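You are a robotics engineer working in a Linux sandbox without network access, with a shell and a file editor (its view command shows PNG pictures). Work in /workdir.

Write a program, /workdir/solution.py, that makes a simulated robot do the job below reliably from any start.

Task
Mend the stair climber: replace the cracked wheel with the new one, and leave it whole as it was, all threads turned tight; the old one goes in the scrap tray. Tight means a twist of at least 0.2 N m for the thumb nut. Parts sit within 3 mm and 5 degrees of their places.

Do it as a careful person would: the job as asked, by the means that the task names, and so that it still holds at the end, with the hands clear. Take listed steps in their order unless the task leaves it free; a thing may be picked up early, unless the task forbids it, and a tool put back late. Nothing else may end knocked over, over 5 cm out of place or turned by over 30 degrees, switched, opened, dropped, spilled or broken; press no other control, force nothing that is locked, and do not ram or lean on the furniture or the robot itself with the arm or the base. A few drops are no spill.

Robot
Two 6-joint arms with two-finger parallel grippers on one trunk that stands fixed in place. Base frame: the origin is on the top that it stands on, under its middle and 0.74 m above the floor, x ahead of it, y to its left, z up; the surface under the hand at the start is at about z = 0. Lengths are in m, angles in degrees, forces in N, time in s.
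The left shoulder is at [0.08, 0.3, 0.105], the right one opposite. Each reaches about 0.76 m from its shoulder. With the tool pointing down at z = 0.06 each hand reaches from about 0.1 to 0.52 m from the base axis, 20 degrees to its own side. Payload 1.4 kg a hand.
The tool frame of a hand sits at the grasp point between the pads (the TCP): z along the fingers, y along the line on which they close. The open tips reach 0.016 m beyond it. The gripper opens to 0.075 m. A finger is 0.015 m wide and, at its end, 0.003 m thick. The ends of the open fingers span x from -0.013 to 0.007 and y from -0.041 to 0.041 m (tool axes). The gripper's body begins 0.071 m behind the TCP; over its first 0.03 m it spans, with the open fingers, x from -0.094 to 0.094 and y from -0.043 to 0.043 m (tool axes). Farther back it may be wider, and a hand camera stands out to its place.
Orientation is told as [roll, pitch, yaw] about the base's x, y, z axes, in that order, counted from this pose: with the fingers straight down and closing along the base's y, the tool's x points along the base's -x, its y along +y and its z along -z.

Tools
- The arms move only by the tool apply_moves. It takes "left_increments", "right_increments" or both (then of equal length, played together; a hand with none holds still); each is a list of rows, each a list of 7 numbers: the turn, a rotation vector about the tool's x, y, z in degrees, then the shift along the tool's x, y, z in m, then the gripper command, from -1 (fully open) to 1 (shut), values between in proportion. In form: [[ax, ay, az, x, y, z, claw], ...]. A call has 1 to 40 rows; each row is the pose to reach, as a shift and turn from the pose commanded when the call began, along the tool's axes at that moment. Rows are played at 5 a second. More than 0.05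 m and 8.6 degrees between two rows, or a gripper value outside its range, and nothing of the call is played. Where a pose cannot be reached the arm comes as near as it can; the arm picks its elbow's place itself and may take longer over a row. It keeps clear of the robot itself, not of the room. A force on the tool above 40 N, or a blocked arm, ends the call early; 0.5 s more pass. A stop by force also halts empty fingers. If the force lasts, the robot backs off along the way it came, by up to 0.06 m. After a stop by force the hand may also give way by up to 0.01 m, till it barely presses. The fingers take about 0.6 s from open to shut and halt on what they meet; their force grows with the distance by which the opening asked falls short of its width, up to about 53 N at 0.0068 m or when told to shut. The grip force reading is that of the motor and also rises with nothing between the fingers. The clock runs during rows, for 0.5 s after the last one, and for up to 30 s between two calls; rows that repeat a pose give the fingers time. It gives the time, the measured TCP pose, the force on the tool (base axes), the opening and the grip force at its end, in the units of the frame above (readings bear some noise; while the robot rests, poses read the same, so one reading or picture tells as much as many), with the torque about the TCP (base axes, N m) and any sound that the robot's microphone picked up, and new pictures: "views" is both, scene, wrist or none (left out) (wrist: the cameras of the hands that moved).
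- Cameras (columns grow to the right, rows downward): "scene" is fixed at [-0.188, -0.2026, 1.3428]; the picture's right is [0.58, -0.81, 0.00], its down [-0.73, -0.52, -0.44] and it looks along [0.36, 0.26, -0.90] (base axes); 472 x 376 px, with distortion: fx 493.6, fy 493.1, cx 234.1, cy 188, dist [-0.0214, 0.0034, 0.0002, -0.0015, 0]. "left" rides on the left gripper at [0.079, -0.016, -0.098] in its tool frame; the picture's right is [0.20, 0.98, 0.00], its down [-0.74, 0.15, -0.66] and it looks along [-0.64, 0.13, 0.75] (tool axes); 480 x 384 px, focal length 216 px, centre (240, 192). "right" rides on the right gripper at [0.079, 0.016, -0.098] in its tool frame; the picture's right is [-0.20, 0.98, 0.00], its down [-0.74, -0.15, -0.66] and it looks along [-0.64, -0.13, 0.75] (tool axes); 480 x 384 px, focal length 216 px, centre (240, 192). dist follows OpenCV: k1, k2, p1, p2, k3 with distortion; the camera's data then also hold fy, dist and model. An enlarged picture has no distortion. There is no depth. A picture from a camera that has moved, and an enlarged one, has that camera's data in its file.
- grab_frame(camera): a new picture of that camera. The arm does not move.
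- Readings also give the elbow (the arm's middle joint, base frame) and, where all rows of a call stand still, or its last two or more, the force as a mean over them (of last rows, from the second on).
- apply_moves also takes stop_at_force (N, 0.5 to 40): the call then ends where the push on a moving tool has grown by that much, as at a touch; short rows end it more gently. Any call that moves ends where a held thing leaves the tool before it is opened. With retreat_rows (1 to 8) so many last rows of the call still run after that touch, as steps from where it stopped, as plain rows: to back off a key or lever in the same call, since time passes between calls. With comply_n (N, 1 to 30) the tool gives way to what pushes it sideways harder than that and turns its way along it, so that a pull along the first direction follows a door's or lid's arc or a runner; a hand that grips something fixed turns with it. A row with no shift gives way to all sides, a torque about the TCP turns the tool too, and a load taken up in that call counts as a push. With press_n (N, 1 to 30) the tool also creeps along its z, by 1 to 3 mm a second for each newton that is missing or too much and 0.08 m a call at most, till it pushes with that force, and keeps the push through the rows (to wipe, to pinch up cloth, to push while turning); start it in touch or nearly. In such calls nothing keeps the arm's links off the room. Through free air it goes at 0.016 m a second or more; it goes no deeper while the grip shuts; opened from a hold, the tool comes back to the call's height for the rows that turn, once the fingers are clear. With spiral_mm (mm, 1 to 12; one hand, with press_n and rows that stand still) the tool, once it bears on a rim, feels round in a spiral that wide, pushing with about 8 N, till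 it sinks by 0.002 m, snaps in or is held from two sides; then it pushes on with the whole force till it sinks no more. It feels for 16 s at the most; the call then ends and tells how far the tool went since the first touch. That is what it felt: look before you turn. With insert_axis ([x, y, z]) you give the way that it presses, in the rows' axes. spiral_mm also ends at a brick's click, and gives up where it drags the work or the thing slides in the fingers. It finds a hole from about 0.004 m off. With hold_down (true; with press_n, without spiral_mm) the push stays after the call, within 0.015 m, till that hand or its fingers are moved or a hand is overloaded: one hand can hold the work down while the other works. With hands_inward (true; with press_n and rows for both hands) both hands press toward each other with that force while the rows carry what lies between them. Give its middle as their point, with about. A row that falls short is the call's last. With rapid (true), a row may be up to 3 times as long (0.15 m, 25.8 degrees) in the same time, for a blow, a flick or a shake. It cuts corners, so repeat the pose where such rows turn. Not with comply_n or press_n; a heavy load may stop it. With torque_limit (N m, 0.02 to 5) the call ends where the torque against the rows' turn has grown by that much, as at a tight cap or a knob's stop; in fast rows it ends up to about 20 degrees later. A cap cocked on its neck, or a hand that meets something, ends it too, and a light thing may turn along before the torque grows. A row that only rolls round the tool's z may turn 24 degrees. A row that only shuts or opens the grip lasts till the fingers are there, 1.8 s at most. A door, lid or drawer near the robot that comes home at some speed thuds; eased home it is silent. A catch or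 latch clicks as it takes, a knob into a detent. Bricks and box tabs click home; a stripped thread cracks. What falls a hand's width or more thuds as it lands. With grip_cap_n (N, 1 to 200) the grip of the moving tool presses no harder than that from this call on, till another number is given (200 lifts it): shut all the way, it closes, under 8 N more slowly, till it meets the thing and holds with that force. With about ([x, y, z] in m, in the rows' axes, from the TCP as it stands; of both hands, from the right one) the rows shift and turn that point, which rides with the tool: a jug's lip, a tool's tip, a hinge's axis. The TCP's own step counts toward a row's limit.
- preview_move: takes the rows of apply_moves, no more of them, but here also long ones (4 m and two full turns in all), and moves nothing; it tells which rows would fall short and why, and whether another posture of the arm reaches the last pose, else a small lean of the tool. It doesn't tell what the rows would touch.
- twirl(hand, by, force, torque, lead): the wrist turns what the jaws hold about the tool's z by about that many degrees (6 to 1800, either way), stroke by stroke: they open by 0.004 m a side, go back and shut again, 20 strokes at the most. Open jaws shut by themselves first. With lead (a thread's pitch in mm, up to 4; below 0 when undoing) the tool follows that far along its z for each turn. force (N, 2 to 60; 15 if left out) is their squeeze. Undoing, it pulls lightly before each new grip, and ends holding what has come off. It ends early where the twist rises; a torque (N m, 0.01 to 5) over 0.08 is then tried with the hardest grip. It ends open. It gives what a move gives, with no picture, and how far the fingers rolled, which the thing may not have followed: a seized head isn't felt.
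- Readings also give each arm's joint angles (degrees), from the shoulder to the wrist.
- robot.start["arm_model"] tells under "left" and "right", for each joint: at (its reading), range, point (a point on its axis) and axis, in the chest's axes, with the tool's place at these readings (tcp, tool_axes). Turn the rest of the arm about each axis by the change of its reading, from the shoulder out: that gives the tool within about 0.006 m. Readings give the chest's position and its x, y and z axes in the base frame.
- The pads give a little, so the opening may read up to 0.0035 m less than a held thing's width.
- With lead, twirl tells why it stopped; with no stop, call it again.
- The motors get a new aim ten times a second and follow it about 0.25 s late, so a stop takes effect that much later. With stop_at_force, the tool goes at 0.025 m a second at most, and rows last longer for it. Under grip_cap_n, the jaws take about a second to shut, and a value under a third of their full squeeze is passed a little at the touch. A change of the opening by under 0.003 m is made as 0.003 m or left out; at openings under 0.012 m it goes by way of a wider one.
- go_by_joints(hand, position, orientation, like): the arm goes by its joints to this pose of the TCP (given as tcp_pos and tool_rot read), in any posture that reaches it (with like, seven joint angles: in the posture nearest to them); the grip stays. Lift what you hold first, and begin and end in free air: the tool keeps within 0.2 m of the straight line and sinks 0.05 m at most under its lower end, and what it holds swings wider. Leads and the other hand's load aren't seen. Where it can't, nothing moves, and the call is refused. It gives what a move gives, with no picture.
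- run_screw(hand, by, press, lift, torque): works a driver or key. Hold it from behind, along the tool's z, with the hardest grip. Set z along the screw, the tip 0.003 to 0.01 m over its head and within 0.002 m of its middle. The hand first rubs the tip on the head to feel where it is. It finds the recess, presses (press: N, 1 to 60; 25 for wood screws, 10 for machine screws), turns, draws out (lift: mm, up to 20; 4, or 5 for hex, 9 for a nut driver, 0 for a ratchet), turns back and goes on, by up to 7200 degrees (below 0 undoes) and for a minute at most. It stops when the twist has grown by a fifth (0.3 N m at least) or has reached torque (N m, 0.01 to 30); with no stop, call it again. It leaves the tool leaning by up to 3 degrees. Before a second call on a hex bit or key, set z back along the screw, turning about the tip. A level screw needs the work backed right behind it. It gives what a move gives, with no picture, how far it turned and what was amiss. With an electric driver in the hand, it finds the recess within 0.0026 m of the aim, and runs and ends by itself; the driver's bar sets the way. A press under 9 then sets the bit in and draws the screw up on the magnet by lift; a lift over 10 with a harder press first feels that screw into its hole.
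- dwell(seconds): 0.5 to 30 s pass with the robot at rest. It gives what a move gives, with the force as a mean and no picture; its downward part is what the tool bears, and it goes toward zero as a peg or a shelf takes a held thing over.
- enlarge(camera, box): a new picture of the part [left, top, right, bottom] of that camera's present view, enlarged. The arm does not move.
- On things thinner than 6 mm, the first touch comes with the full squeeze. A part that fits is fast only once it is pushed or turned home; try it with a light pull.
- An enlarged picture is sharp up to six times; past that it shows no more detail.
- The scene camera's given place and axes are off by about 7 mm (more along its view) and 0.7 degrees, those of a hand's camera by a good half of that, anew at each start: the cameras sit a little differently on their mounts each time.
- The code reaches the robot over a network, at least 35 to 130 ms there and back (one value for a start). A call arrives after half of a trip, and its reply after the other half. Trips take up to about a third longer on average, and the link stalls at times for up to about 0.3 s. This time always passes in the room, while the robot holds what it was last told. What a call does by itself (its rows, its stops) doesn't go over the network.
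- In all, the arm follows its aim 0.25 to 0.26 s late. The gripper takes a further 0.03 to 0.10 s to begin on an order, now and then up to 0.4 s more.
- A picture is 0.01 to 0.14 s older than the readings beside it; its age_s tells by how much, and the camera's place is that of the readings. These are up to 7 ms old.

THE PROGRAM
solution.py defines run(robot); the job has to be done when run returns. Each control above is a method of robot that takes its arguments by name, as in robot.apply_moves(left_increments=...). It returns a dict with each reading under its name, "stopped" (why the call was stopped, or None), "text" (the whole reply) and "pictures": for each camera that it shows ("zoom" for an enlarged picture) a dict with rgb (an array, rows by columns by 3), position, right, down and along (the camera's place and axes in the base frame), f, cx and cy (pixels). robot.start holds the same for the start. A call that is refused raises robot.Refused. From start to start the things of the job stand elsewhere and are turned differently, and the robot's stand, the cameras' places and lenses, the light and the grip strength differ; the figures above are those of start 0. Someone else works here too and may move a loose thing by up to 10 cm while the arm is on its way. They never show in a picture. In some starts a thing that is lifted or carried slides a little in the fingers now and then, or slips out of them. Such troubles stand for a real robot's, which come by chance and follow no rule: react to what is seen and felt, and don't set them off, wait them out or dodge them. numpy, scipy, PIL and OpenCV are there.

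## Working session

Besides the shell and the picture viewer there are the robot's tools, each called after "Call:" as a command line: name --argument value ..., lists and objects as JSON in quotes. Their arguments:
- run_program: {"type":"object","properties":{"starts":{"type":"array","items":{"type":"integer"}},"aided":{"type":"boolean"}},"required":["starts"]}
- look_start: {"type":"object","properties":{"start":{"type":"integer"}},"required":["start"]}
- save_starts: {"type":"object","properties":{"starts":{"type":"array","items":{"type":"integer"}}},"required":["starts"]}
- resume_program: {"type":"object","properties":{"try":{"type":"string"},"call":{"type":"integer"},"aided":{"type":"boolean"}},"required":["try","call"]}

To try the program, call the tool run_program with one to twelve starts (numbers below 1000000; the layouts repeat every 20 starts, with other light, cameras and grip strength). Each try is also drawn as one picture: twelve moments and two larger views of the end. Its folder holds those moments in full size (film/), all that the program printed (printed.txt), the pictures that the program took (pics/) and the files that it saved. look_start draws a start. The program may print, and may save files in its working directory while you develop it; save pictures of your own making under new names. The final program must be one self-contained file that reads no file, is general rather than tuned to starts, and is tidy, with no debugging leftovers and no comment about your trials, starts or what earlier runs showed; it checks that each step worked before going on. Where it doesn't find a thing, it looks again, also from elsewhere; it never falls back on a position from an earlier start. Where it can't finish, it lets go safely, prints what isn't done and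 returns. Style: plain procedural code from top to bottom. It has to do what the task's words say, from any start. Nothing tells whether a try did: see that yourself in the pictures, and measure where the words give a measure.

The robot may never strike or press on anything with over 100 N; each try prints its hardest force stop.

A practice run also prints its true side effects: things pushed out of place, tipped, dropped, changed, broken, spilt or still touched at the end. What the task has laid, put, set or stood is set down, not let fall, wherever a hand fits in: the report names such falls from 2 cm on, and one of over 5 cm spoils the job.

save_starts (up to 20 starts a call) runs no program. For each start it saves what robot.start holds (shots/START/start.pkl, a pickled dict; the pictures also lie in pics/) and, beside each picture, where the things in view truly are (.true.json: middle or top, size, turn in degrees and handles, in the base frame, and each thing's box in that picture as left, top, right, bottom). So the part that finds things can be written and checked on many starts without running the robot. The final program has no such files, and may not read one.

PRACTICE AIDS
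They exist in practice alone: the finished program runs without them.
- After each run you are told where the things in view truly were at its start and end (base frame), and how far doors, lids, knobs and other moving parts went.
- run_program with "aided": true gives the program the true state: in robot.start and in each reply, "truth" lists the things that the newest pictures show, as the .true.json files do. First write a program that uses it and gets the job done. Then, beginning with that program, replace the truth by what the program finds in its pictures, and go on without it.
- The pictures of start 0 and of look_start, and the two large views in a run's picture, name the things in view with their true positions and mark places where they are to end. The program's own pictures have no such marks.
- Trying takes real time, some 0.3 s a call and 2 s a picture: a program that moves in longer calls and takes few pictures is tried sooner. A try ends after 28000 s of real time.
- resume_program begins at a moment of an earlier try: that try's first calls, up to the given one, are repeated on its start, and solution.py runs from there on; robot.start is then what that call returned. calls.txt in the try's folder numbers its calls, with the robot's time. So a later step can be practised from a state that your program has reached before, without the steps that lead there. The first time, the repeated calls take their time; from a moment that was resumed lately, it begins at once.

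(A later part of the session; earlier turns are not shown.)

```bash
cd /workdir; cat src/a_head.py src/b_shapes.py src/c_vision.py
```

```text
"""Mend the stair climber: change its cracked wheel and close it up again.

Poses are 4 x 4 matrices. The arm's readings are off by millimetres and degrees, so the hand's
camera measures each part by fitting its outline, and the arm is steered by those measurements.
"""
import cv2
import numpy as np
from scipy.ndimage import distance_transform_edt, map_coordinates
from scipy.spatial import ConvexHull
from scipy.spatial.transform import Rotation

# The climber (m). Its frame lies on the bench under its middle, x toward the front axle.
# A part's frame lies in the middle of its foot.
AXLE_CIRCLE = 0.054
WHEEL_SEAT, PLATE_SEAT, NUT_SEAT, STUD_TOP = 0.025, 0.066, 0.071, 0.080
THREAD_PITCH, THREAD_LENGTH = 0.001, 0.006
TIGHT = 0.45  # N m beyond the wrist's own friction; the task asks for 0.2

# The edges that the cameras see.
BOARD = {"back": -0.0649, "front": 0.0849, "side": 0.085, "top": 0.0182, "foot": 0.001}
STAR = {"corner": 0.0232, "side": 0.014, "end": 0.0138, "top": 0.0044, "foot": 0.0006,
        "hole": 0.0057, "boss": 0.0269, "lower": 0.0197}
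WHEEL = {"rim": 0.02805, "rim height": 0.0305, "bore": 0.00575, "hub": 0.0396}
TYRE = [(radius, 0.02 + side * height) for radius, height in ((0.038, 0.004), (0.0372, 0.0077), (0.0346, 0.0108))
        for side in (-1, 1)]
NUT = {"ring": 0.00546, "ring height": 0.0149, "radius": 0.01245, "lobe": 0.00036, "top": 0.0138, "foot": 0.0036}
NUT_BODY = [(0.0092, 0.0), (0.0128, 0.0036), (0.0128, 0.0138), (0.0113, 0.0149)]
TRAY = {"length": 0.16, "width": 0.12, "rim": 0.035, "floor": 0.004}

# For each kind of part: its size, its width where it is gripped, the TCP's height over its foot,
# the height of what shows where it lies, and the tilts (degrees) at which it may lie after a fall.
KINDS = {"nut": {"radius": 0.014, "height": 0.015, "width": 0.0245, "grip": 0.020, "mark": 0.010, "tilts": (25, 90, 180)},
         "plate": {"radius": 0.068, "height": 0.027, "width": 0.029, "grip": 0.025, "mark": 0.005, "tilts": (18, 36)},
         "wheel": {"radius": 0.038, "height": 0.040, "width": 0.023, "grip": 0.0475, "mark": 0.036, "tilts": (25, 50, 80)},
         "tray": {"radius": 0.1, "height": 0.035, "mark": 0.025, "tilts": ()}}

# The hand and the arm.
TIP, PADS = 0.016, 0.012  # the fingers' ends, and where they grip, lie this far beyond the TCP
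FULL_OPENING, FINGER_ROOM = 0.075, 0.018
MOST_PITCH = 36.0  # degrees; with more, the gripper's body would meet the bench
JOINTS = [0, 1, 3, 4, 5, 6]  # of the seven joint readings, the ones that exist
LAG = np.array([0.4, 0.9, 0.8, 0.65, 0.6, 0.55])  # degrees by which friction holds each joint back
LEAST_BEND = 38.0  # degrees; with a straighter elbow the arm no longer follows its rows well
DOWN = np.diag([-1.0, 1.0, -1.0])
UP = np.array([0.0, 0.0, 1.0])

# Picture channels; each outline names the one that is higher inside it than outside.
LIGHT, DARK, TEAL, WOOD, WARM, RED, GREY = range(7)


class Trouble(Exception):
    """A step can't be finished."""


class Slipped(Exception):
    """The held part has left the fingers."""


# ---------------------------------------------------------------- geometry

def pose(position=(0, 0, 0), rotation=None):
    T = np.eye(4)
    T[:3, 3] = position
    if rotation is not None:
        T[:3, :3] = rotation
    return T


def turn(vector):
    """Rotation matrix of a rotation vector in radians."""
    return cv2.Rodrigues(np.asarray(vector, float))[0]


def turn_vector(rotation):
    return Rotation.from_matrix(rotation).as_rotvec()


def level(position, yaw=0.0):
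    return pose(position, turn(UP * np.radians(yaw)))


def unit(vector):
    return vector / (np.linalg.norm(vector, axis=-1, keepdims=True) + 1e-12)


def toward(yaw):
    return np.array([np.cos(np.radians(yaw)), np.sin(np.radians(yaw)), 0.0])


def hand_down(position, yaw):
    return level(position, yaw) @ pose(rotation=DOWN)


def raised(T, height):
    return pose((0, 0, height)) @ T


def pitched(angle):
    """A turn of the tool about the line on which the fingertips close."""
    return pose(UP * PADS) @ pose(rotation=turn((0, np.radians(angle), 0))) @ pose(-UP * PADS)


def inverse(T):
    return pose(-T[:3, :3].T @ T[:3, 3], T[:3, :3].T)


def carry(T, points):
    return np.asarray(points) @ T[:3, :3].T + T[:3, 3]


def difference(A, B):
    """Shift and turn, in base axes, that take pose B to pose A."""
    return np.r_[A[:3, 3] - B[:3, 3], turn_vector(A[:3, :3] @ B[:3, :3].T)]


def nudged(T, step):
    return pose(T[:3, 3] + step[:3], turn(step[3:]) @ T[:3, :3])


def spun(T, angle):
    return nudged(T, np.r_[0, 0, 0, UP * np.radians(angle)])


def heading(T):
    return np.degrees(np.arctan2(-T[0, 1], T[1, 1]))


def lean(T, direction=UP):
    """The angle between a pose's z and a direction."""
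    return np.degrees(np.arccos(np.clip(T[:3, 2] @ direction, -1, 1)))


def pitch_along(grasp):
    """By how much the tool has to pitch to point down the axis of a part that lies so in its frame."""
    return np.degrees(np.arctan2(-grasp[0, 2], -grasp[2, 2]))


def wrapped(angle, period=360.0):
    return (angle + period / 2) % period - period / 2


def distance(a, b):
    return float(np.hypot(a[0] - b[0], a[1] - b[1]))


AXLES = [toward(120 * k) * AXLE_CIRCLE for k in range(3)]
# ---------------------------------------------------------------- outlines of the parts
# An outline is an array with a row for each point: place, tangent, outward normal, channel.
# Solids are upright cylinders: x, y, radius, foot, top.

def circle(centre, radius, channel, count):
    angle = (np.arange(count) + 0.5) * 2 * np.pi / count
    out = np.c_[np.cos(angle), np.sin(angle), np.zeros(count)]
    return np.c_[centre + radius * out, np.cross(UP, out), out, np.full(count, channel)]


def segment(a, b, channel, count, out=None):
    a, b = np.asarray(a, float), np.asarray(b, float)
    along = unit(b - a)
    out = np.cross(along, UP) if out is None else out
    share = (np.arange(count)[:, None] + 0.5) / count
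    return np.c_[a + share * (b - a), np.tile(np.r_[along, out, channel], (count, 1))]


def silhouette(profile, sides, eye, channel):
    """The outline of the convex body that a profile of (radius, height) sweeps round the z axis."""
    points = np.array([toward(360 * k / sides) * radius + UP * height for radius, height in profile for k in range(sides)])
    middle = points.mean(0)
    axes = np.linalg.svd([middle - eye])[2]
    local = (points - eye) @ axes.T
    flat = local[:, 1:] / np.abs(local[:, :1])
    ring = ConvexHull(flat).vertices
    ring = np.r_[ring, ring[0]]
    run = np.r_[0, np.cumsum(np.linalg.norm(np.diff(flat[ring], axis=0), axis=1))]
    stations = (np.arange(40) + 0.5) * run[-1] / 40
    before, at, after = (np.column_stack([np.interp(stations + shift * run[-1], run, points[ring, k], period=run[-1])
                                          for k in range(3)]) for shift in (-0.01, 0, 0.01))
    return np.c_[at, unit(after - before), unit(at - middle), np.full(len(at), channel)]


def placed(outline, T):
    R = T[:3, :3].T
    return np.c_[carry(T, outline[:, :3]), outline[:, 3:6] @ R, outline[:, 6:9] @ R, outline[:, 9]]


def with_walls(outline, eye, foot):
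    """Where a wall faces the eye, the silhouette runs along its foot."""
    facing = ((eye - outline[:, :3]) * outline[:, 6:9]).sum(1) > 0
    outline = outline.copy()
    outline[facing, 2] = foot
    return outline


def in_sight(outline, eye, solids):
    """The points of an outline that no solid hides from the eye."""
    if not len(solids):
        return outline
    solids = np.asarray(solids)
    points, rays = outline[:, None, :3], (eye - outline[:, :3])[:, None]
    enter = np.clip((solids[:, 3] - points[..., 2]) / rays[..., 2], 0, 1)
    leave = np.clip((solids[:, 4] - points[..., 2]) / rays[..., 2], 0, 1)
    offset = solids[:, :2] - points[..., :2]
    share = (offset * rays[..., :2]).sum(-1) / ((rays[..., :2] ** 2).sum(-1) + 1e-12)
    gap = np.linalg.norm(offset - np.clip(share, enter, leave)[..., None] * rays[..., :2], axis=-1)
    hidden = (gap < solids[:, 2]) & (solids[:, 4] > points[..., 2] + 0.0015)
    return outline[~hidden.any(1)]


def solids_of(kind, T):
    x, y, foot = T[:3, 3]
    if lean(T) > 8:
        radius, height = KINDS[kind]["radius"], KINDS[kind]["height"]
        x, y, z = carry(T, UP * height / 2)
        half = abs(T[2, 2]) * height / 2 + np.hypot(*T[:2, 2]) * radius
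        return [[x, y, np.hypot(radius, height / 2), z - half, z + half]]
    if kind == "nut":
        return [[x, y, 0.0137, foot, foot + 0.015]]
    if kind == "wheel":
        return [[x, y, 0.039, foot + 0.008, foot + 0.030], [x, y, 0.013, foot, foot + 0.040]]
    if kind == "tray":
        return [[*point[:2], 0.008, foot, foot + TRAY["rim"]] for point in carry(T, tray_outline(UP)[:, :3])]
    arms = [[*carry(T, axle * t)[:2], 0.0235 - 0.009 * t, foot, foot + 0.005]
            for axle in AXLES for t in np.linspace(0.15, 1, 6)]
    return arms + [[x, y, 0.016, foot, foot + 0.027]]


def star_outline(top):
    corner, side = toward(-60) * STAR["corner"] + UP * top, np.array([AXLE_CIRCLE, -STAR["side"], top])
    mirror = np.array([1, -1, 1])
    end = circle(AXLES[0] + UP * top, STAR["end"], TEAL, 24)
    arm = np.vstack([segment(corner, side, TEAL, 12), end[end[:, 6] > 0.2],
                     segment(side * mirror, corner * mirror, TEAL, 12)])
    return np.vstack([placed(arm, level((0, 0, 0), 120 * k)) for k in range(3)])


def plate_outline(eye):
    rim = in_sight(with_walls(star_outline(STAR["top"]), eye, STAR["foot"]), eye, [[0, 0, 0.016, 0, STAR["boss"]]])
    return np.vstack([rim, circle(UP * STAR["boss"], STAR["hole"], DARK, 20)])


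def rim_outline(eye):
    return in_sight(circle(UP * WHEEL["rim height"], WHEEL["rim"], LIGHT, 48), eye, [[0, 0, 0.013, 0, WHEEL["hub"]]])


def wheel_outline(eye):
    return np.vstack([rim_outline(eye), circle(UP * WHEEL["hub"], WHEEL["bore"], DARK, 16), silhouette(TYRE, 36, eye, GREY)])


def ring_outline(eye):
    return circle(UP * NUT["ring height"], NUT["ring"], WARM, 24)


def nut_outline(eye):
    """The brass ring and the silhouette of the twelve lobes."""
    if unit(eye)[2] < 0.45:
        ring = placed(ring_outline(eye), pose(-UP * NUT["ring height"] * (eye[2] < 0)))
        return np.vstack([silhouette(NUT_BODY, 12, eye, DARK)] + [ring] * bool(abs(unit(eye)[2]) > 0.3))
    lobes = circle(UP * NUT["top"], 1.0, DARK, 96)
    angle = np.arctan2(lobes[:, 1], lobes[:, 0])[:, None]
    along, out = lobes[:, 3:6].copy(), lobes[:, 6:9].copy()
    slope = -12 * NUT["lobe"] * np.sin(12 * angle) / NUT["radius"]
    lobes[:, :2] *= NUT["radius"] + NUT["lobe"] * np.cos(12 * angle)
    lobes[:, 3:9] = np.c_[along + slope * out, out - slope * along]
    facing = out[:, :2] @ eye[:2] - NUT["radius"]
    lobes[facing > 0, 2] = NUT["foot"]
    return np.vstack([ring_outline(eye), lobes[abs(facing) > 0.45 * np.hypot(*eye[:2])]])


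def tray_outline(eye):
    x, y = TRAY["length"] / 2, TRAY["width"] / 2
    corners = np.array([(-x, -y, TRAY["rim"]), (x, -y, TRAY["rim"]), (x, y, TRAY["rim"]), (-x, y, TRAY["rim"])])
    return with_walls(np.vstack([segment(corners[k - 1], corners[k], RED, 24)[2:-2] for k in range(4)]), eye, 0.0)


LOOSE_OUTLINES = {"nut": nut_outline, "wheel": wheel_outline, "plate": plate_outline, "tray": tray_outline}
MOUNTED_OUTLINES = {"nut": ring_outline, "wheel": rim_outline, "plate": plate_outline}


def mounted(job):
    return [part for part in job["parts"] if part["place"] == "climber"]


def climber_solids(job, but=None):
    studs = [[*axle[:2], 0.005, 0.02, STUD_TOP] for axle in AXLES]
    return studs + [solid for part in mounted(job) if part is not but for solid in solids_of(part["kind"], part["seat"])]


def climber_outline(eye, job):
    """The outline of the board and of the parts that sit in their seats now."""
    corners = [(BOARD[end], side * BOARD["side"], BOARD["top"])
               for end, side in (("back", -1), ("front", -1), ("front", 1), ("back", 1))]
    base = with_walls(np.vstack([segment(corners[k - 1], corners[k], WOOD, 20) for k in range(4)]), eye, BOARD["foot"])
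    if job["plate"]["place"] != "climber":
        star = with_walls(star_outline(STAR["top"]), eye, STAR["foot"])
        base = np.vstack([base, placed(star, pose(UP * STAR["lower"]))])
    pieces = [in_sight(base, eye, climber_solids(job))]
    for part in mounted(job):
        if part["seated"]:
            own = MOUNTED_OUTLINES[part["kind"]](carry(inverse(part["seat"]), eye))
            pieces.append(in_sight(placed(own, part["seat"]), eye, climber_solids(job, but=part)))
    return np.vstack(pieces)


def finger_outline(opening):
    """The silhouette of the fingertips, in the tool's frame."""
    parts = []
    for side in (1, -1):
        def at(x, thick, z):
            return np.array([x, side * (opening / 2 + thick), z])
        outward = np.array([0.0, side, 0.0])
        parts += [segment(at(0.0057, 0.0031, 0.0143), at(0.0057, 0.0072, -0.008), DARK, 14, outward),
                  segment(at(0.0057, 0.0088, -0.0135), at(0.0057, 0.0135, -0.025), DARK, 8, outward),
                  segment(at(0.0057, 0.0012, 0.0167), at(0.0057, 0.0023, 0.0167), DARK, 5, UP),
                  segment(at(0.0045, 0, 0.016), at(-0.0042, 0, 0.016), DARK, 8, -outward)]
    return np.vstack(parts)


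def finger_hulls(opening):
    """Convex pieces that make up the fingers and their rail, in the tool's frame."""
    sections = [(0.017, -0.006, 0.003), (-0.010, -0.025, 0.008), (-0.054, -0.05, 0.026), (-0.08, -0.09, 0.03)]
    hulls = []
    for side in (1, -1):
        slices = [[(x, side * (opening / 2 + t), z) for x in (0.006, back) for t in (0, thick)]
                  for z, back, thick in sections]
        hulls += [np.array(a + b) for a, b in zip(slices, slices[1:])]
    hulls.append(np.array([(x, y, z) for x in (-0.09, -0.004) for y in (-0.06, 0.06) for z in (-0.058, -0.09)]))
    return hulls


def hull_of(solid):
    x, y, radius, foot, top = solid
    return np.vstack([circle(np.array([x, y, z]), radius * 1.04, 0, 12)[:, :3] for z in (foot, top)])


def hand_points(opening):
    """Points over the underside of the fingers, the gripper's body and the camera, in the tool's frame."""
    fingers = np.vstack([hull[:4] + share * (hull[4:] - hull[:4]) for hull in finger_hulls(opening)[:-1] for share in (0, 0.5)])
    fingers[fingers[:, 0] < 0, 0] -= 0.007
    body = [(x, y, -0.058 if x < 0 else -0.071) for x in np.linspace(-0.094, 0.094, 9) for y in (-0.05, -0.02, 0.02, 0.05)]
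    return np.vstack([fingers, body])
# ---------------------------------------------------------------- pictures

def make_view(picture, camera=None):
    """A picture with its channels; camera is its pose, if not the one that it came with."""
    rgb = cv2.GaussianBlur(np.asarray(picture["rgb"], np.float32), (0, 0), 0.8)
    r, g, b = rgb.transpose(2, 0, 1)
    light = (r + g + b) / 3
    return {"rgb": rgb, "channels": np.stack([light, -light, (g + b) / 2 - r, r - b, r, 200 * (r - g) / (r + 20), b - 1.7 * r]),
            "camera": camera_pose(picture) if camera is None else camera,
            "f": picture["f"], "centre": np.array([picture["cx"], picture["cy"]]) - 0.5,
            "k1": picture["dist"][0] if "dist" in picture else 0.0,
            "open": np.ones(light.shape, np.uint8)}


def camera_pose(picture):
    axes = np.array([picture["right"], picture["down"], picture["along"]], float).T
    return pose(picture["position"], Rotation.from_matrix(axes).as_matrix())


def project(view, points):
    local = (np.asarray(points) - view["camera"][:3, 3]) @ view["camera"][:3, :3]
    flat = local[..., :2] / np.maximum(local[..., 2:], 1e-3)
    if view["k1"]:
        flat = flat * (1 + view["k1"] * np.minimum((flat ** 2).sum(-1, keepdims=True), 1.0))
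    return view["centre"] + view["f"] * flat


def covered(view, hulls, margin):
    """The view without what these convex bodies hide."""
    mask = view["open"].copy()
    for hull in hulls:
        corners = cv2.convexHull(np.clip(project(view, hull), -5000, 5000).astype(np.int32))
        cv2.fillConvexPoly(mask, corners, 0)
        cv2.polylines(mask, [corners], True, 0, max(1, int(2 * margin * view["f"] / 0.12)))
    return dict(view, open=mask)


def is_open(view, pixels):
    height, width = view["open"].shape
    u, v = np.round(pixels).astype(int).T
    inside = (u > 3) & (u < width - 4) & (v > 3) & (v < height - 4)
    return inside & (view["open"][np.clip(v, 0, height - 1), np.clip(u, 0, width - 1)] > 0)


def trace(view, shape, T):
    """The shape's outline as the view shows it: points, pixels, normals in the picture, channels."""
    outline = placed(shape(carry(inverse(T), view["camera"][:3, 3])), T)
    outline = outline[is_open(view, project(view, outline[:, :3]))]
    points = outline[:, :3]
    pixels = project(view, points)
    along = project(view, points + 1e-4 * outline[:, 3:6]) - pixels
    normals = np.c_[along[:, 1], -along[:, 0]] / (np.linalg.norm(along, axis=1, keepdims=True) + 1e-12)
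    outward = project(view, points + 1e-4 * outline[:, 6:9]) - pixels
    return points, pixels, normals * np.sign((outward * normals).sum(1, keepdims=True)), outline[:, 9]


def edge_offsets(view, pixels, normals, channels, reach):
    """How far along each normal the picture's edge lies, and whether there is one."""
    steps = np.arange(-reach - 2, reach + 3)
    sideways = np.array([-1.5, 0, 1.5])[:, None] * normals[:, None, None, ::-1] * [1, -1]
    grid = pixels[:, None, None] + steps[:, None, None] * normals[:, None, None] + sideways
    layer = np.broadcast_to(channels[:, None, None], grid.shape[:3])
    profile = map_coordinates(view["channels"], [layer, grid[..., 1], grid[..., 0]], order=1, mode="nearest").mean(2)
    fall = (profile[:, :-2] - profile[:, 2:]) / 2
    best = 1 + np.argmax(fall[:, 1:-1] * np.exp(-0.5 * (steps[2:-2] / reach) ** 2), axis=1)
    before, peak, after = (fall[np.arange(len(best)), best + k] for k in (-1, 0, 1))
    offset = steps[1:-1][best] + 0.5 * (before - after) / np.minimum(before - 2 * peak + after, -1e-6)
    return offset, (peak > 2.5) & (peak >= before) & (peak >= after)


def slide_to_edges(view, shape, T, span):
    """Shifts the pose across the view, by up to span (m), to where the outline meets most edges."""
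    _, pixels, normals, channels = trace(view, shape, T)
    if len(pixels) < 10:
        return T
    depth = (T[:3, 3] - view["camera"][:3, 3]) @ view["camera"][:3, 2]
    scale = view["f"] / depth
    step = max(1.5, span * scale / 16)
    soft = np.stack([cv2.GaussianBlur(c, (0, 0), 0.6 * step) for c in view["channels"]])
    line = np.arange(-16, 17) * step
    line = line[abs(line) <= span * scale + 0.01]
    shifts = np.stack(np.meshgrid(line, line), -1).reshape(-1, 2)
    height, width = view["open"].shape

    def level_at(offset):
        at = np.round(pixels + offset * normals + shifts[:, None]).astype(int)
        return soft[channels.astype(int), np.clip(at[..., 1], 0, height - 1), np.clip(at[..., 0], 0, width - 1)]

    best = shifts[np.argmax(np.tanh((level_at(-step) - level_at(step)) / 20).mean(1))]
    return pose(view["camera"][:3, :2] @ best / scale) @ T


def fit_pose(view, shape, guess, spread, span):
    """Fits a shape's pose to the edges in the view.

    spread is how far the guess may be off: three lengths (m) and three angles (degrees), in the
    shape's axes. Returns the pose and its support: the share of the outline that lies on edges.
    """
    axes, camera = np.kron(np.eye(2), guess[:3, :3]), view["camera"]
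    prior = axes @ np.diag(1 / np.r_[spread[:3], np.radians(spread[3:])] ** 2) @ axes.T
    T = slide_to_edges(view, shape, guess, span) if span else guess
    widths = [0.01, 0.007, 0.005, 0.0035, 0.0025, 0.0016, 0.001, 0.0007, 0.0005, 0.0005]
    for width in [w for w in widths if w <= max(0.0035, 0.6 * max(spread[:3]))]:
        points, pixels, normals, channels = trace(view, shape, T)
        if len(points) < 8:
            return guess, 0.0
        depth = (points - camera[:3, 3]) @ camera[:3, 2]
        reach = int(np.clip(round(width * view["f"] / np.median(depth)), 2, 200))
        offsets, found = edge_offsets(view, pixels, normals, channels, reach)
        inward = -(normals * (pixels - view["centre"])).sum(1) / view["f"]
        slope = np.c_[normals, inward] @ camera[:3, :3].T * (view["f"] / depth)[:, None]
        rows, offsets, step = np.c_[slope, np.cross(points - T[:3, 3], slope)][found], offsets[found], np.zeros(6)
        for _ in range(4):
            left = offsets - rows @ step
            weight = (abs(left) < reach) / (reach ** 2 / 4 + 4 * left ** 2)
            step = np.linalg.solve(rows.T @ (rows * weight[:, None]) + prior,
                                   rows.T @ (weight * offsets) + prior @ difference(guess, T))
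        T = nudged(T, step)
    whole = len(shape(carry(inverse(T), camera[:3, 3])))
    return T, float((abs(offsets - rows @ step) < reach / 2).sum() / max(len(points), 0.4 * whole))


def best_fit(view, shape, guess, spread, span, enough):
    """Fits from the guess and, till the support is enough, from guesses around it: pose, support."""
    axes = np.kron(np.eye(2), guess[:3, :3])
    size = np.r_[spread[:3], np.radians(spread[3:])]
    changes = [np.zeros(6)] + [sign * np.eye(6)[k] for k in (2, 3, 4, 5) for sign in (1, -1)]
    best = (guess, 0.0)
    for change in changes:
        T, support = fit_pose(view, shape, nudged(guess, axes @ (0.7 * change * size)), spread, span)
        if support > best[1]:
            best = (T, support)
        if support > enough:
            break
    return best


# ---------------------------------------------------------------- finding things on the bench

def ground_grid(centre, half, pitch):
    line = np.arange(-half, half + pitch / 2, pitch)
    return np.stack(np.meshgrid(centre[0] + line, centre[1] + line, indexing="ij"), -1)


def from_above(view, grid, height):
    """The picture laid onto a level plane, and where on it the picture shows something."""
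    points = np.concatenate([grid, np.full(grid.shape[:2] + (1,), height)], -1)
    pixels = np.clip(project(view, points), -1e4, 1e4).astype(np.float32)
    rgb = cv2.remap(view["rgb"], pixels[..., 0], pixels[..., 1], cv2.INTER_LINEAR)
    shown = cv2.remap(view["open"], pixels[..., 0], pixels[..., 1], cv2.INTER_NEAREST) > 0
    ahead = (points - view["camera"][:3, 3]) @ view["camera"][:3, 2] > 0.02
    return rgb, shown & ahead


def colour_at(view, points):
    pixels = project(view, points)
    return np.stack([map_coordinates(view["rgb"][..., k], pixels.T[::-1], order=1, mode="nearest")
                     for k in range(3)], -1)


def tealness(rgb):
    return ((rgb[..., 1] + rgb[..., 2]) / 2 - rgb[..., 0]) / (rgb.mean(-1) + 15)


def redness(rgb):
    return (rgb[..., 0] - rgb[..., 1] - np.abs(rgb[..., 1] - rgb[..., 2])) / (rgb[..., 0] + 20)


def peaks(score, grid, gap, least):
    """The best places of a score map, best first, as cells of the grid."""
    score, found = score.copy(), []
    while len(found) < 8 and score.max() > least:
        cell = np.unravel_index(np.argmax(score), score.shape)
        found.append(cell)
        score[np.linalg.norm(grid - grid[cell], axis=-1) < gap] = -np.inf
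    return found


def find_stars(view, centre, half, foot):
    """Where a star plate with its foot at this height may lie, best first."""
    pitch = 0.002
    grid = ground_grid(centre, half, pitch)
    rgb, shown = from_above(view, grid, foot + 0.005)
    teal = (np.clip((tealness(rgb) - 0.15) / 0.2, 0, 1) * shown).astype(np.float32)
    scores, yaws = [], np.arange(-60, 60, 4)
    for yaw in yaws:
        corners = carry(level((0, 0, 0), yaw), star_outline(0)[:, :3])[:, 1::-1]
        inside = cv2.fillPoly(np.zeros((85, 85), np.float32), [np.round(corners / pitch + 42).astype(np.int32)], 1)
        around = cv2.dilate(inside, np.ones((11, 11))) - inside
        scores.append(cv2.filter2D(teal, -1, inside / inside.sum() - around / around.sum(),
                                   borderType=cv2.BORDER_CONSTANT))
    best = np.argmax(scores, axis=0)
    return [level((*grid[cell], foot), yaws[best[cell]]) for cell in peaks(np.max(scores, axis=0), grid, 0.06, 0.4)]


def find_rings(view, centre, half, height, light, dark, channel, least):
    """Where the picture is lighter at one radius than at another all round, best first."""
    pitch = min(abs(light - dark) / 4, 0.002)
    grid = ground_grid(centre, half, pitch)
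    rgb, shown = from_above(view, grid, height)
    value = np.log(10 + (rgb[..., 0] if channel == WARM else rgb.mean(-1)))
    contrasts = []
    for angle in np.arange(16) * np.pi / 8:
        shifts = [-np.round(np.array([np.cos(angle), np.sin(angle)]) * r / pitch).astype(int) for r in (light, dark)]
        both = np.roll(shown, shifts[0], (0, 1)) & np.roll(shown, shifts[1], (0, 1))
        contrasts.append(both * np.clip(np.roll(value, shifts[0], (0, 1)) - np.roll(value, shifts[1], (0, 1)), -1, 0.9))
    score = np.sort(contrasts, axis=0)[2:10].mean(0)
    return [level((*grid[cell], 0)) for cell in peaks(score, grid, 2 * max(light, dark), least)]


def find_tray(view, centre, half):
    """The middle of the largest patch of red, if that is large enough."""
    pitch = 0.003
    grid = ground_grid(centre, half, pitch)
    rgb, shown = from_above(view, grid, 0.025)
    red = cv2.morphologyEx(((redness(rgb) > 0.3) & shown).astype(np.uint8), cv2.MORPH_OPEN, np.ones((3, 3)))
    count, labels, stats, _ = cv2.connectedComponentsWithStats(red)
    if count < 2 or stats[1:, cv2.CC_STAT_AREA].max() * pitch ** 2 < 0.002:
        return []
    cells = grid[labels == 1 + np.argmax(stats[1:, cv2.CC_STAT_AREA])]
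    middle, (width, length), angle = cv2.minAreaRect(cells.astype(np.float32))
    return [level((*middle, 0), angle + (90 if length > width else 0) + across) for across in (0, 90)]


def find_parts(view, kind, centre, half, foot):
    """Where a thing of this kind may lie with its foot at about this height, best first."""
    if kind == "tray":
        return find_tray(view, centre, half)
    if kind == "plate":
        return find_stars(view, centre, half, foot)
    # A wheel shows its rim within the tyre and the bore in its hub, a nut its brass ring and its dark body.
    rings = {"wheel": [(0.03, 0.024, 0.032, LIGHT, 0.4), (0.04, 0.009, 0.002, WARM, 0.45)],
             "nut": [(0.015, 0.0044, 0.009, WARM, 0.3), (0.01, 0.021, 0.003, LIGHT, 0.55)]}[kind]
    return [raised(T, foot) for height, *ring in rings for T in find_rings(view, centre, half, foot + height, *ring)]


def bare_bench(view, grid):
    """Where the view shows the bench's own colour, and where it shows anything at all."""
    rgb, shown = from_above(view, grid, 0.0)
    light = rgb.mean(-1) + 1
    hue = rgb / light[..., None]
    warm = shown & (hue[..., 0] - hue[..., 2] > 0.08) & (redness(rgb) < 0.1)
    if warm.sum() < 20:
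        return np.zeros_like(shown), shown
    like = np.linalg.norm(hue - np.median(hue[warm], axis=0), axis=-1) < 0.085
    return shown & like & (light > 0.45 * np.median(light[warm])), shown
```

```bash
cd /workdir; cat src/d_arm.py src/e_sense.py
```

```text
# ---------------------------------------------------------------- moving an arm
# An arm keeps q (its joint readings), aim (the joints last commanded) and offset (what has to be
# added to q to get where the tool truly is).

def make_arm(robot, side):
    model, chest = robot.start["arm_model"][side], np.array(robot.start["chest position"])
    axes = np.array(model["axis"], float)[JOINTS]
    arm = {"robot": robot, "side": side, "at": np.array(model["at"], float)[JOINTS],
           "range": np.array(model["range"], float)[JOINTS], "points": np.array(model["point"])[JOINTS] + chest,
           "axes": axes / np.linalg.norm(axes, axis=1, keepdims=True),
           "tool_at": pose(model["tcp"] + chest, Rotation.from_matrix(np.transpose(model["tool_axes"])).as_matrix()),
           "offset": np.zeros(6), "claw": -1.0, "held": None, "grasp": None, "calibrated": False}
    arm["range"][2, 0] = LEAST_BEND
    read(arm, robot.start)
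    picture = robot.start["pictures"][side]
    arm["mount"] = inverse(forward(arm, arm["q"])[0]) @ camera_pose(picture)
    arm["lens"] = make_view(picture, np.eye(4))
    arm["aim"], arm["rest"] = arm["q"], arm["q"]
    return arm


def forward(arm, q):
    """The tool's pose at these joint angles, and how it changes with each degree of them."""
    T, points, axes = np.eye(4), [], []
    for point, axis, angle in zip(arm["points"], arm["axes"], np.radians(q - arm["at"])):
        points.append(carry(T, point))
        axes.append(T[:3, :3] @ axis)
        rotation = turn(axis * angle)
        T = T @ pose(point - rotation @ point, rotation)
    T = T @ arm["tool_at"]
    return T, np.radians(np.c_[np.cross(axes, T[:3, 3] - points), axes]).T


def bearing(arm, position):
    """The direction in which the arm stretches to get there."""
    return np.degrees(np.arctan2(position[1] - arm["points"][0, 1], position[0] - arm["points"][0, 0]))


def stretch(arm, position):
    return distance(position, arm["points"][0])


def roll(arm, T):
    """A tool pose's yaw, counted on from the bearing as the wrist has to turn."""
    return bearing(arm, T[:3, 3]) + wrapped(heading(T) - bearing(arm, T[:3, 3]))


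def solve(arm, T, seed=None):
    """The joint angles for a pose, or None."""
    facing, senses = bearing(arm, T[:3, 3]), np.sign(arm["axes"][:, 2])
    q = np.r_[facing * senses[0], arm["at"][1:5], (roll(arm, T) - facing) * senses[5]] if seed is None else seed
    for _ in range(25):
        reached, slopes = forward(arm, q)
        miss = difference(T, reached)
        if np.abs(miss).max() < 1e-6:
            return q
        step = np.linalg.solve(slopes.T @ slopes + 1e-10 * np.eye(6), slopes.T @ miss)
        q = q + step * min(1.0, 30 / np.abs(step).max())
    return None


def room(arm, q):
    """Degrees left to the nearest end of a joint."""
    return -np.inf if q is None else min((q - arm["range"][:, 0]).min(), (arm["range"][:, 1] - q).min())


def joints_for(arm, T, seed=None):
    """The readings at which the tool truly has this pose, or None."""
    q = solve(arm, T, seed)
    return None if q is None else q - arm["offset"]


def leaning(arm, T, angle):
    """The pose with the fingers leant away from the shoulder, about their ends."""
    ends = pose(UP * PADS)
    return nudged(T @ ends, np.r_[0, 0, 0, np.radians(angle) * toward(bearing(arm, T[:3, 3]) - 90)]) @ inverse(ends)


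def eased(arm, T, seed=None):
    """The joints for a pose, leaning the hand as little as the arm requires."""
    def joints(angle):
        return joints_for(arm, leaning(arm, T, angle), seed)

    least = next((angle for angle in range(0, 49, 4) if room(arm, joints(angle)) > 2), None)
    if least is None:
        raise Trouble("a place is out of the arm's reach")
    for step in (2, 1, 0.5, 0.25, 0.12, 0.06):
        if least > 0 and room(arm, joints(least - step)) > 2:
            least -= step
    return joints(least)


def tool(arm):
    return forward(arm, arm["q"] + arm["offset"])[0]


def read(arm, reply):
    side = arm["side"]
    rotation = Rotation.from_euler("xyz", reply[side + "_tool_rot"], degrees=True).as_matrix() @ DOWN
    coarse = np.array(reply[side + "_joint angles"], float)[JOINTS]
    fine = solve(arm, pose(reply[side + "_tcp_pos"], rotation), coarse)
    arm["q"] = coarse if fine is None else fine
    arm["opening"] = reply[side + "_width"]
    arm["reply"] = reply


def increments(arm, joints):
    """The rows that take the tool from its commanded pose through the poses at these joints."""
    steps = [inverse(forward(arm, arm["aim"])[0]) @ forward(arm, q)[0] for q in joints]
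    return {arm["side"] + "_increments":
            [np.r_[np.degrees(turn_vector(T[:3, :3])), T[:3, 3], arm["claw"]].round(6).tolist() for T in steps]}


def command(arm, aims, opening=None, **options):
    """Sets the fingers, if told to, and plays these joint aims. Returns why the move was stopped, if it was."""
    if opening is not None:
        arm["claw"] = float(np.clip(1 - 2 * opening / FULL_OPENING, -1, 1))
        aims = [arm["aim"]] + list(aims)
    longest_turn = 24 if options.get("rapid") else 7.5
    rows = [arm["aim"]]
    for aim in aims:
        step = difference(forward(arm, aim)[0], forward(arm, rows[-1])[0])
        count = int(max(np.linalg.norm(step[:3]) / 0.04, np.degrees(np.linalg.norm(step[3:])) / longest_turn)) + 1
        rows += list(np.linspace(rows[-1], aim, count + 1)[1:])
    for first in range(1, len(rows), 40):
        reply = arm["robot"].apply_moves(**increments(arm, rows[first:first + 40]), **options)
        read(arm, reply)
        arm["aim"] = rows[first:first + 40][-1]
        if reply["stopped"] or (fell_short(arm) and np.abs(arm["aim"] - arm["q"]).max() > 8):
            arm["aim"] = arm["q"]
        if arm["held"] and arm["opening"] < KINDS[arm["held"]["kind"]]["width"] - 0.008:
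            raise Slipped
        if reply["stopped"]:
            return reply["stopped"]
    return None


def fell_short(arm):
    return "out of reach" in arm["reply"]["text"]


def bears(arm):
    """Whether the tool meets more force than the joints' friction accounts for."""
    return np.linalg.norm(arm["reply"][arm["side"] + "_force"]) > 15


def correct_aim(arm, miss):
    """What a joint misses in free air shows how far its aim is off."""
    if not fell_short(arm) and not bears(arm):
        arm["aim"] = arm["aim"] + miss


def follow(arm, path, free=True, **options):
    """Leads the joints along a path, each aim ahead of it by what friction holds back."""
    steps = np.diff([arm["q"]] + list(path), axis=0)
    moving = np.abs(steps).sum(0) > 0.12
    aims = list(path + LAG * np.sign(steps) * moving)
    stopped = command(arm, aims + aims[-1:] * 2, **options)
    if free and not stopped:
        steady = (abs(np.sign(steps[-3:]).sum(0)) == 3) & (abs(steps[-3:].sum(0)) > 0.8)
        correct_aim(arm, steady * np.clip(0.6 * (arm["q"] - path[-1]), -1, 1))
    return stopped


def line(arm, start, end, pace):
    """The joints along a straight way between two poses, bent round the shoulder and rolling as the wrist allows."""
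    first, last = roll(arm, start), roll(arm, end)
    step = difference(spun(end, first - last), start)
    count = int(max(np.linalg.norm(step[:3]) / pace, np.hypot(last - first, np.degrees(np.linalg.norm(step[3:]))) / 7)) + 1
    nearest, path = min(stretch(arm, start[:3, 3]), stretch(arm, end[:3, 3]), 0.2), [None]
    for share in np.arange(1, count + 1) / count:
        T = spun(nudged(start, share * step), share * (last - first))
        T[:3, 3] += max(0.0, nearest - stretch(arm, T[:3, 3])) * toward(bearing(arm, T[:3, 3]))
        path.append(eased(arm, T, path[-1]))
    return path[1:]


def clears_body(arm, T):
    """Whether the arm gets down to this pose, and a little beyond, without meeting the robot's own body."""
    if stretch(arm, T[:3, 3]) > 0.22 and np.hypot(*T[:2, 3]) > 0.25:
        return True
    beyond = pose(-0.006 * (toward(bearing(arm, T[:3, 3])) + UP)) @ T
    path = line(arm, tool(arm), raised(T, 0.08), 0.05)[-39:] + [eased(arm, beyond)]
    return "body" not in arm["robot"].preview_move(**increments(arm, path))["text"]


def move(arm, T, pace=0.02, **options):
    return follow(arm, line(arm, tool(arm), T, pace), **options)


def settle(arm, T, tolerance=0.0006, tries=4):
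    """Brings the tool to a pose in free air, from above, with all play taken up for a descent."""
    goal = eased(arm, T)
    slopes = forward(arm, goal)[1]
    sinking = np.linalg.solve(slopes, [0, 0, -0.012, 0, 0, 0])
    sinking = np.where(np.abs(sinking) > 0.25, np.sign(sinking) * np.maximum(np.abs(sinking), 0.9), 0.0)
    for _ in range(tries):
        sideways = (sinking == 0) * (np.abs(goal - arm["q"]) > 0.06)
        back = goal - sinking - 0.9 * sideways
        back = np.clip(back, arm["range"][:, 0] + 1, arm["range"][:, 1] - 1)
        away = np.sign(back - arm["q"]) * (back != goal)
        ramp = [back + share * (goal - back) + LAG * np.sign(goal - back) for share in (0.25, 0.5, 0.75, 1, 1, 1, 1)]
        command(arm, [back + LAG * away] * 3 + ramp)
        correct_aim(arm, (back != goal) * np.clip(arm["q"] - goal, -3, 3))
        miss = slopes @ (arm["q"] - goal)
        if np.linalg.norm(miss[:2]) < tolerance and np.linalg.norm(np.r_[miss[2], 0.1 * miss[3:]]) < 2.5 * tolerance:
            break


def grip(arm, opening, **options):
    command(arm, [], opening, **options)


def relax(arm):
    """Takes the push off whatever the tool bears on."""
    command(arm, [(arm["aim"] + arm["q"]) / 2, arm["q"], arm["q"]])
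# ---------------------------------------------------------------- looking

def around(T, radius, foot, top):
    return carry(T, np.vstack([circle(UP * z, radius, 0, 12)[:, :3] for z in (foot, top)]))


def enlarged(robot, camera, whole, points):
    """A new picture of that part of a camera's view in which these points lie, or of all of it."""
    low, high = np.zeros(2), np.array(whole["open"].shape[::-1], float)
    if points is not None:
        pixels = np.clip(project(whole, points), low, high)
        size = np.clip((np.ptp(pixels, axis=0) / high).max() * 1.1, 0.18, 1) * high
        low = np.clip((pixels.min(0) + pixels.max(0) - size) / 2, low, high - size)
        high = low + size
    reply = robot.enlarge(camera=camera, box=[int(round(v)) for v in (*low, *high)])
    return make_view(reply["pictures"]["zoom"], whole["camera"])


def scene_view(job, points=None):
    return enlarged(job["robot"], "scene", job["scene"], points)


def hand_view(arm, points=None):
    """A view from the hand's camera with the fingers masked."""
    view = enlarged(arm["robot"], arm["side"], dict(arm["lens"], camera=tool(arm) @ arm["mount"]), points)
    if arm["calibrated"]:
        view = covered(view, [carry(tool(arm), hull) for hull in finger_hulls(arm["opening"])], 0.0012)
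    return view


def past_load(arm, view):
    """The view with what the hand holds masked too."""
    if not arm["held"]:
        return view
    return covered(view, [hull_of(solid) for solid in solids_of(arm["held"]["kind"], tool(arm) @ arm["grasp"])], 0.0015)


def calibrate_camera(arm):
    """Finds how the camera sits on the hand from where it sees the fingertips."""
    grip(arm, 0.05)
    outline, T = finger_outline(arm["opening"]), tool(arm)
    view = hand_view(arm, around(T, 0.042, -0.025, 0.02))
    seen, support = best_fit(view, lambda eye: outline, T, [0.005] * 3 + [0.4] * 3, 0.012, 0.85)
    if support > 0.7:
        arm["mount"], arm["calibrated"] = inverse(seen) @ view["camera"], True
    return arm["calibrated"]


def offsets_for(arm, climber, seen):
    """The joint offsets at which the climber, seen at one pose, would be seen at the other."""
    return solve(arm, climber @ inverse(seen) @ tool(arm), arm["q"]) - arm["q"]


def align(arm, job):
    """Corrects the arm's offsets by a look at the climber."""
    view = past_load(arm, hand_view(arm, around(job["climber"], 0.095, 0.02, 0.07)))
    for shift, angle, span in ((0.004, 1.5, 0.008), (0.012, 4, 0.025), (0.02, 5, 0.05)):
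        seen, support = best_fit(view, lambda eye: climber_outline(eye, job), job["climber"],
                                 [shift] * 3 + [angle] * 3, span, 0.65)
        if support > 0.5:
            arm["offset"] = offsets_for(arm, job["climber"], seen)
            return True
    return False


def recognise_climber(view, job):
    """The whole climber's pose in a view that is only roughly placed, or None."""
    for star in find_stars(view, job["climber"][:2, 3], 0.08, PLATE_SEAT)[:2]:
        plate, _ = best_fit(view, plate_outline, star, [0.012] * 3 + [4] * 3, 0.006, 0.75)
        fits = [best_fit(view, lambda eye: climber_outline(eye, job), plate @ level(-UP * PLATE_SEAT, 120 * k),
                         [0.006] * 3 + [3] * 3, 0.0, 0.7) for k in range(3)]
        seen, support = max(fits, key=lambda fit: fit[1])
        if support > 0.6:
            return seen
    return None


def tyre_brightness(view, job, climber, wheel):
    tyre = placed(circle(UP * 0.029, 0.0335, 0, 60), wheel["seat"])
    points = carry(climber, in_sight(tyre, carry(inverse(climber), view["camera"][:3, 3]), climber_solids(job))[:, :3])
    points = points[is_open(view, project(view, points))]
    return np.median(colour_at(view, points).mean(1)) if len(points) > 8 else np.nan


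def survey_climber(arm, job):
    """Measures the climber's place and tells the cracked wheel, with its pale worn tyre, from the black ones."""
    view = hand_view(arm, around(job["climber"], 0.12, 0.02, 0.07))
    seen = recognise_climber(view, job)
    if seen is None:
        return False

    def offsets(place):
        return offsets_for(arm, level((*place[:2], 0), place[2]), seen)

    # Of the level places on the bench, take the one that needs the least joint offsets.
    place, steps = np.array([*seen[:2, 3], heading(seen)]), np.diag([0.001, 0.001, 0.2])
    slopes = np.array([offsets(place + step) - offsets(place) for step in steps]).T
    place = place - steps @ np.linalg.lstsq(slopes, offsets(place), rcond=None)[0]
    job["climber"], arm["offset"] = level((*place[:2], 0), place[2]), offsets(place)
    tyres = np.array([tyre_brightness(view, job, seen, wheel) for wheel in job["wheels"]])
    if np.isnan(tyres).any() or tyres.max() < 1.4 * np.median(tyres):
        return False
    job["cracked"] = job["wheels"][int(np.argmax(tyres))]
    job["cracked"]["name"] = "cracked wheel"
    return True


def spread_of(kind, shift, tilt):
    spin = {"nut": 12, "plate": 8, "tray": 8, "wheel": 0.1}[kind]
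    return [shift, shift, 0.004, 1.5, 1.5, spin] if kind == "tray" else [shift] * 3 + [tilt, tilt, spin]


def fit_part(view, kind, guess, shift, span):
    """The pose of a loose or held part near the guess, or None."""
    seen, support = best_fit(view, LOOSE_OUTLINES[kind], guess, spread_of(kind, shift, 1.5), span, 0.7)
    return seen if support > 0.5 else None


def fit_fallen(view, kind, guess):
    """Yields (support, pose) for each way in which a part may lie near the guess."""
    mark = pose(UP * KINDS[kind]["mark"])
    for tilt, yaw in [(0, 0)] + [(tilt, yaw) for tilt in KINDS[kind]["tilts"] for yaw in range(0, 360, 45)]:
        tilted = guess @ mark @ pose(rotation=turn(np.radians(tilt) * toward(yaw))) @ inverse(mark)
        spread = spread_of(kind, 0.012, 12 if tilt % 180 else 1.5)
        seen, support = fit_pose(view, LOOSE_OUTLINES[kind], tilted, spread, 0.4 * KINDS[kind]["radius"])
        yield support - 0.05 * bool(tilt % 90), seen


def view_of(arm, kind, T, margin):
    return past_load(arm, hand_view(arm, around(T, KINDS[kind]["radius"] + margin, 0, KINDS[kind]["height"])))


def see(arm, job, part):
    """Measures where a part is from the hand above it. False if it isn't where it was thought to be."""
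    if part["place"] == "climber":
        part["pose"] = job["climber"] @ part["seat"]
        return align(arm, job)
    span = max(0.018, 0.35 * KINDS[part["kind"]]["radius"])
    seen = fit_part(view_of(arm, part["kind"], part["pose"], span), part["kind"], part["pose"], span / 3, span)
    if seen is not None:
        part["pose"] = seen
    return seen is not None


def see_grasp(arm):
    """Measures how the held part sits in the fingers."""
    kind, guess = arm["held"]["kind"], tool(arm) @ arm["grasp"]
    view = hand_view(arm, around(guess, KINDS[kind]["radius"] + 0.004, 0, KINDS[kind]["height"]))
    seen = fit_part(view, kind, guess, 0.003, 0.006)
    if seen is not None:
        arm["grasp"] = inverse(tool(arm)) @ seen
    return seen is not None


def nut_height(arm, job, nut, guess):
    """How far a nut on its stud stands over its seat, or None if it isn't seen there."""
    T = raised(job["climber"] @ nut["seat"], guess)
    view = hand_view(arm, around(T, 0.018, 0, 0.015))
    seen, support = best_fit(view, ring_outline, T, [0.0002, 0.0002, 0.003, 0.1, 0.1, 0.1], 0.0, 0.7)
    return seen[2, 3] - NUT_SEAT if support > 0.5 else None
```

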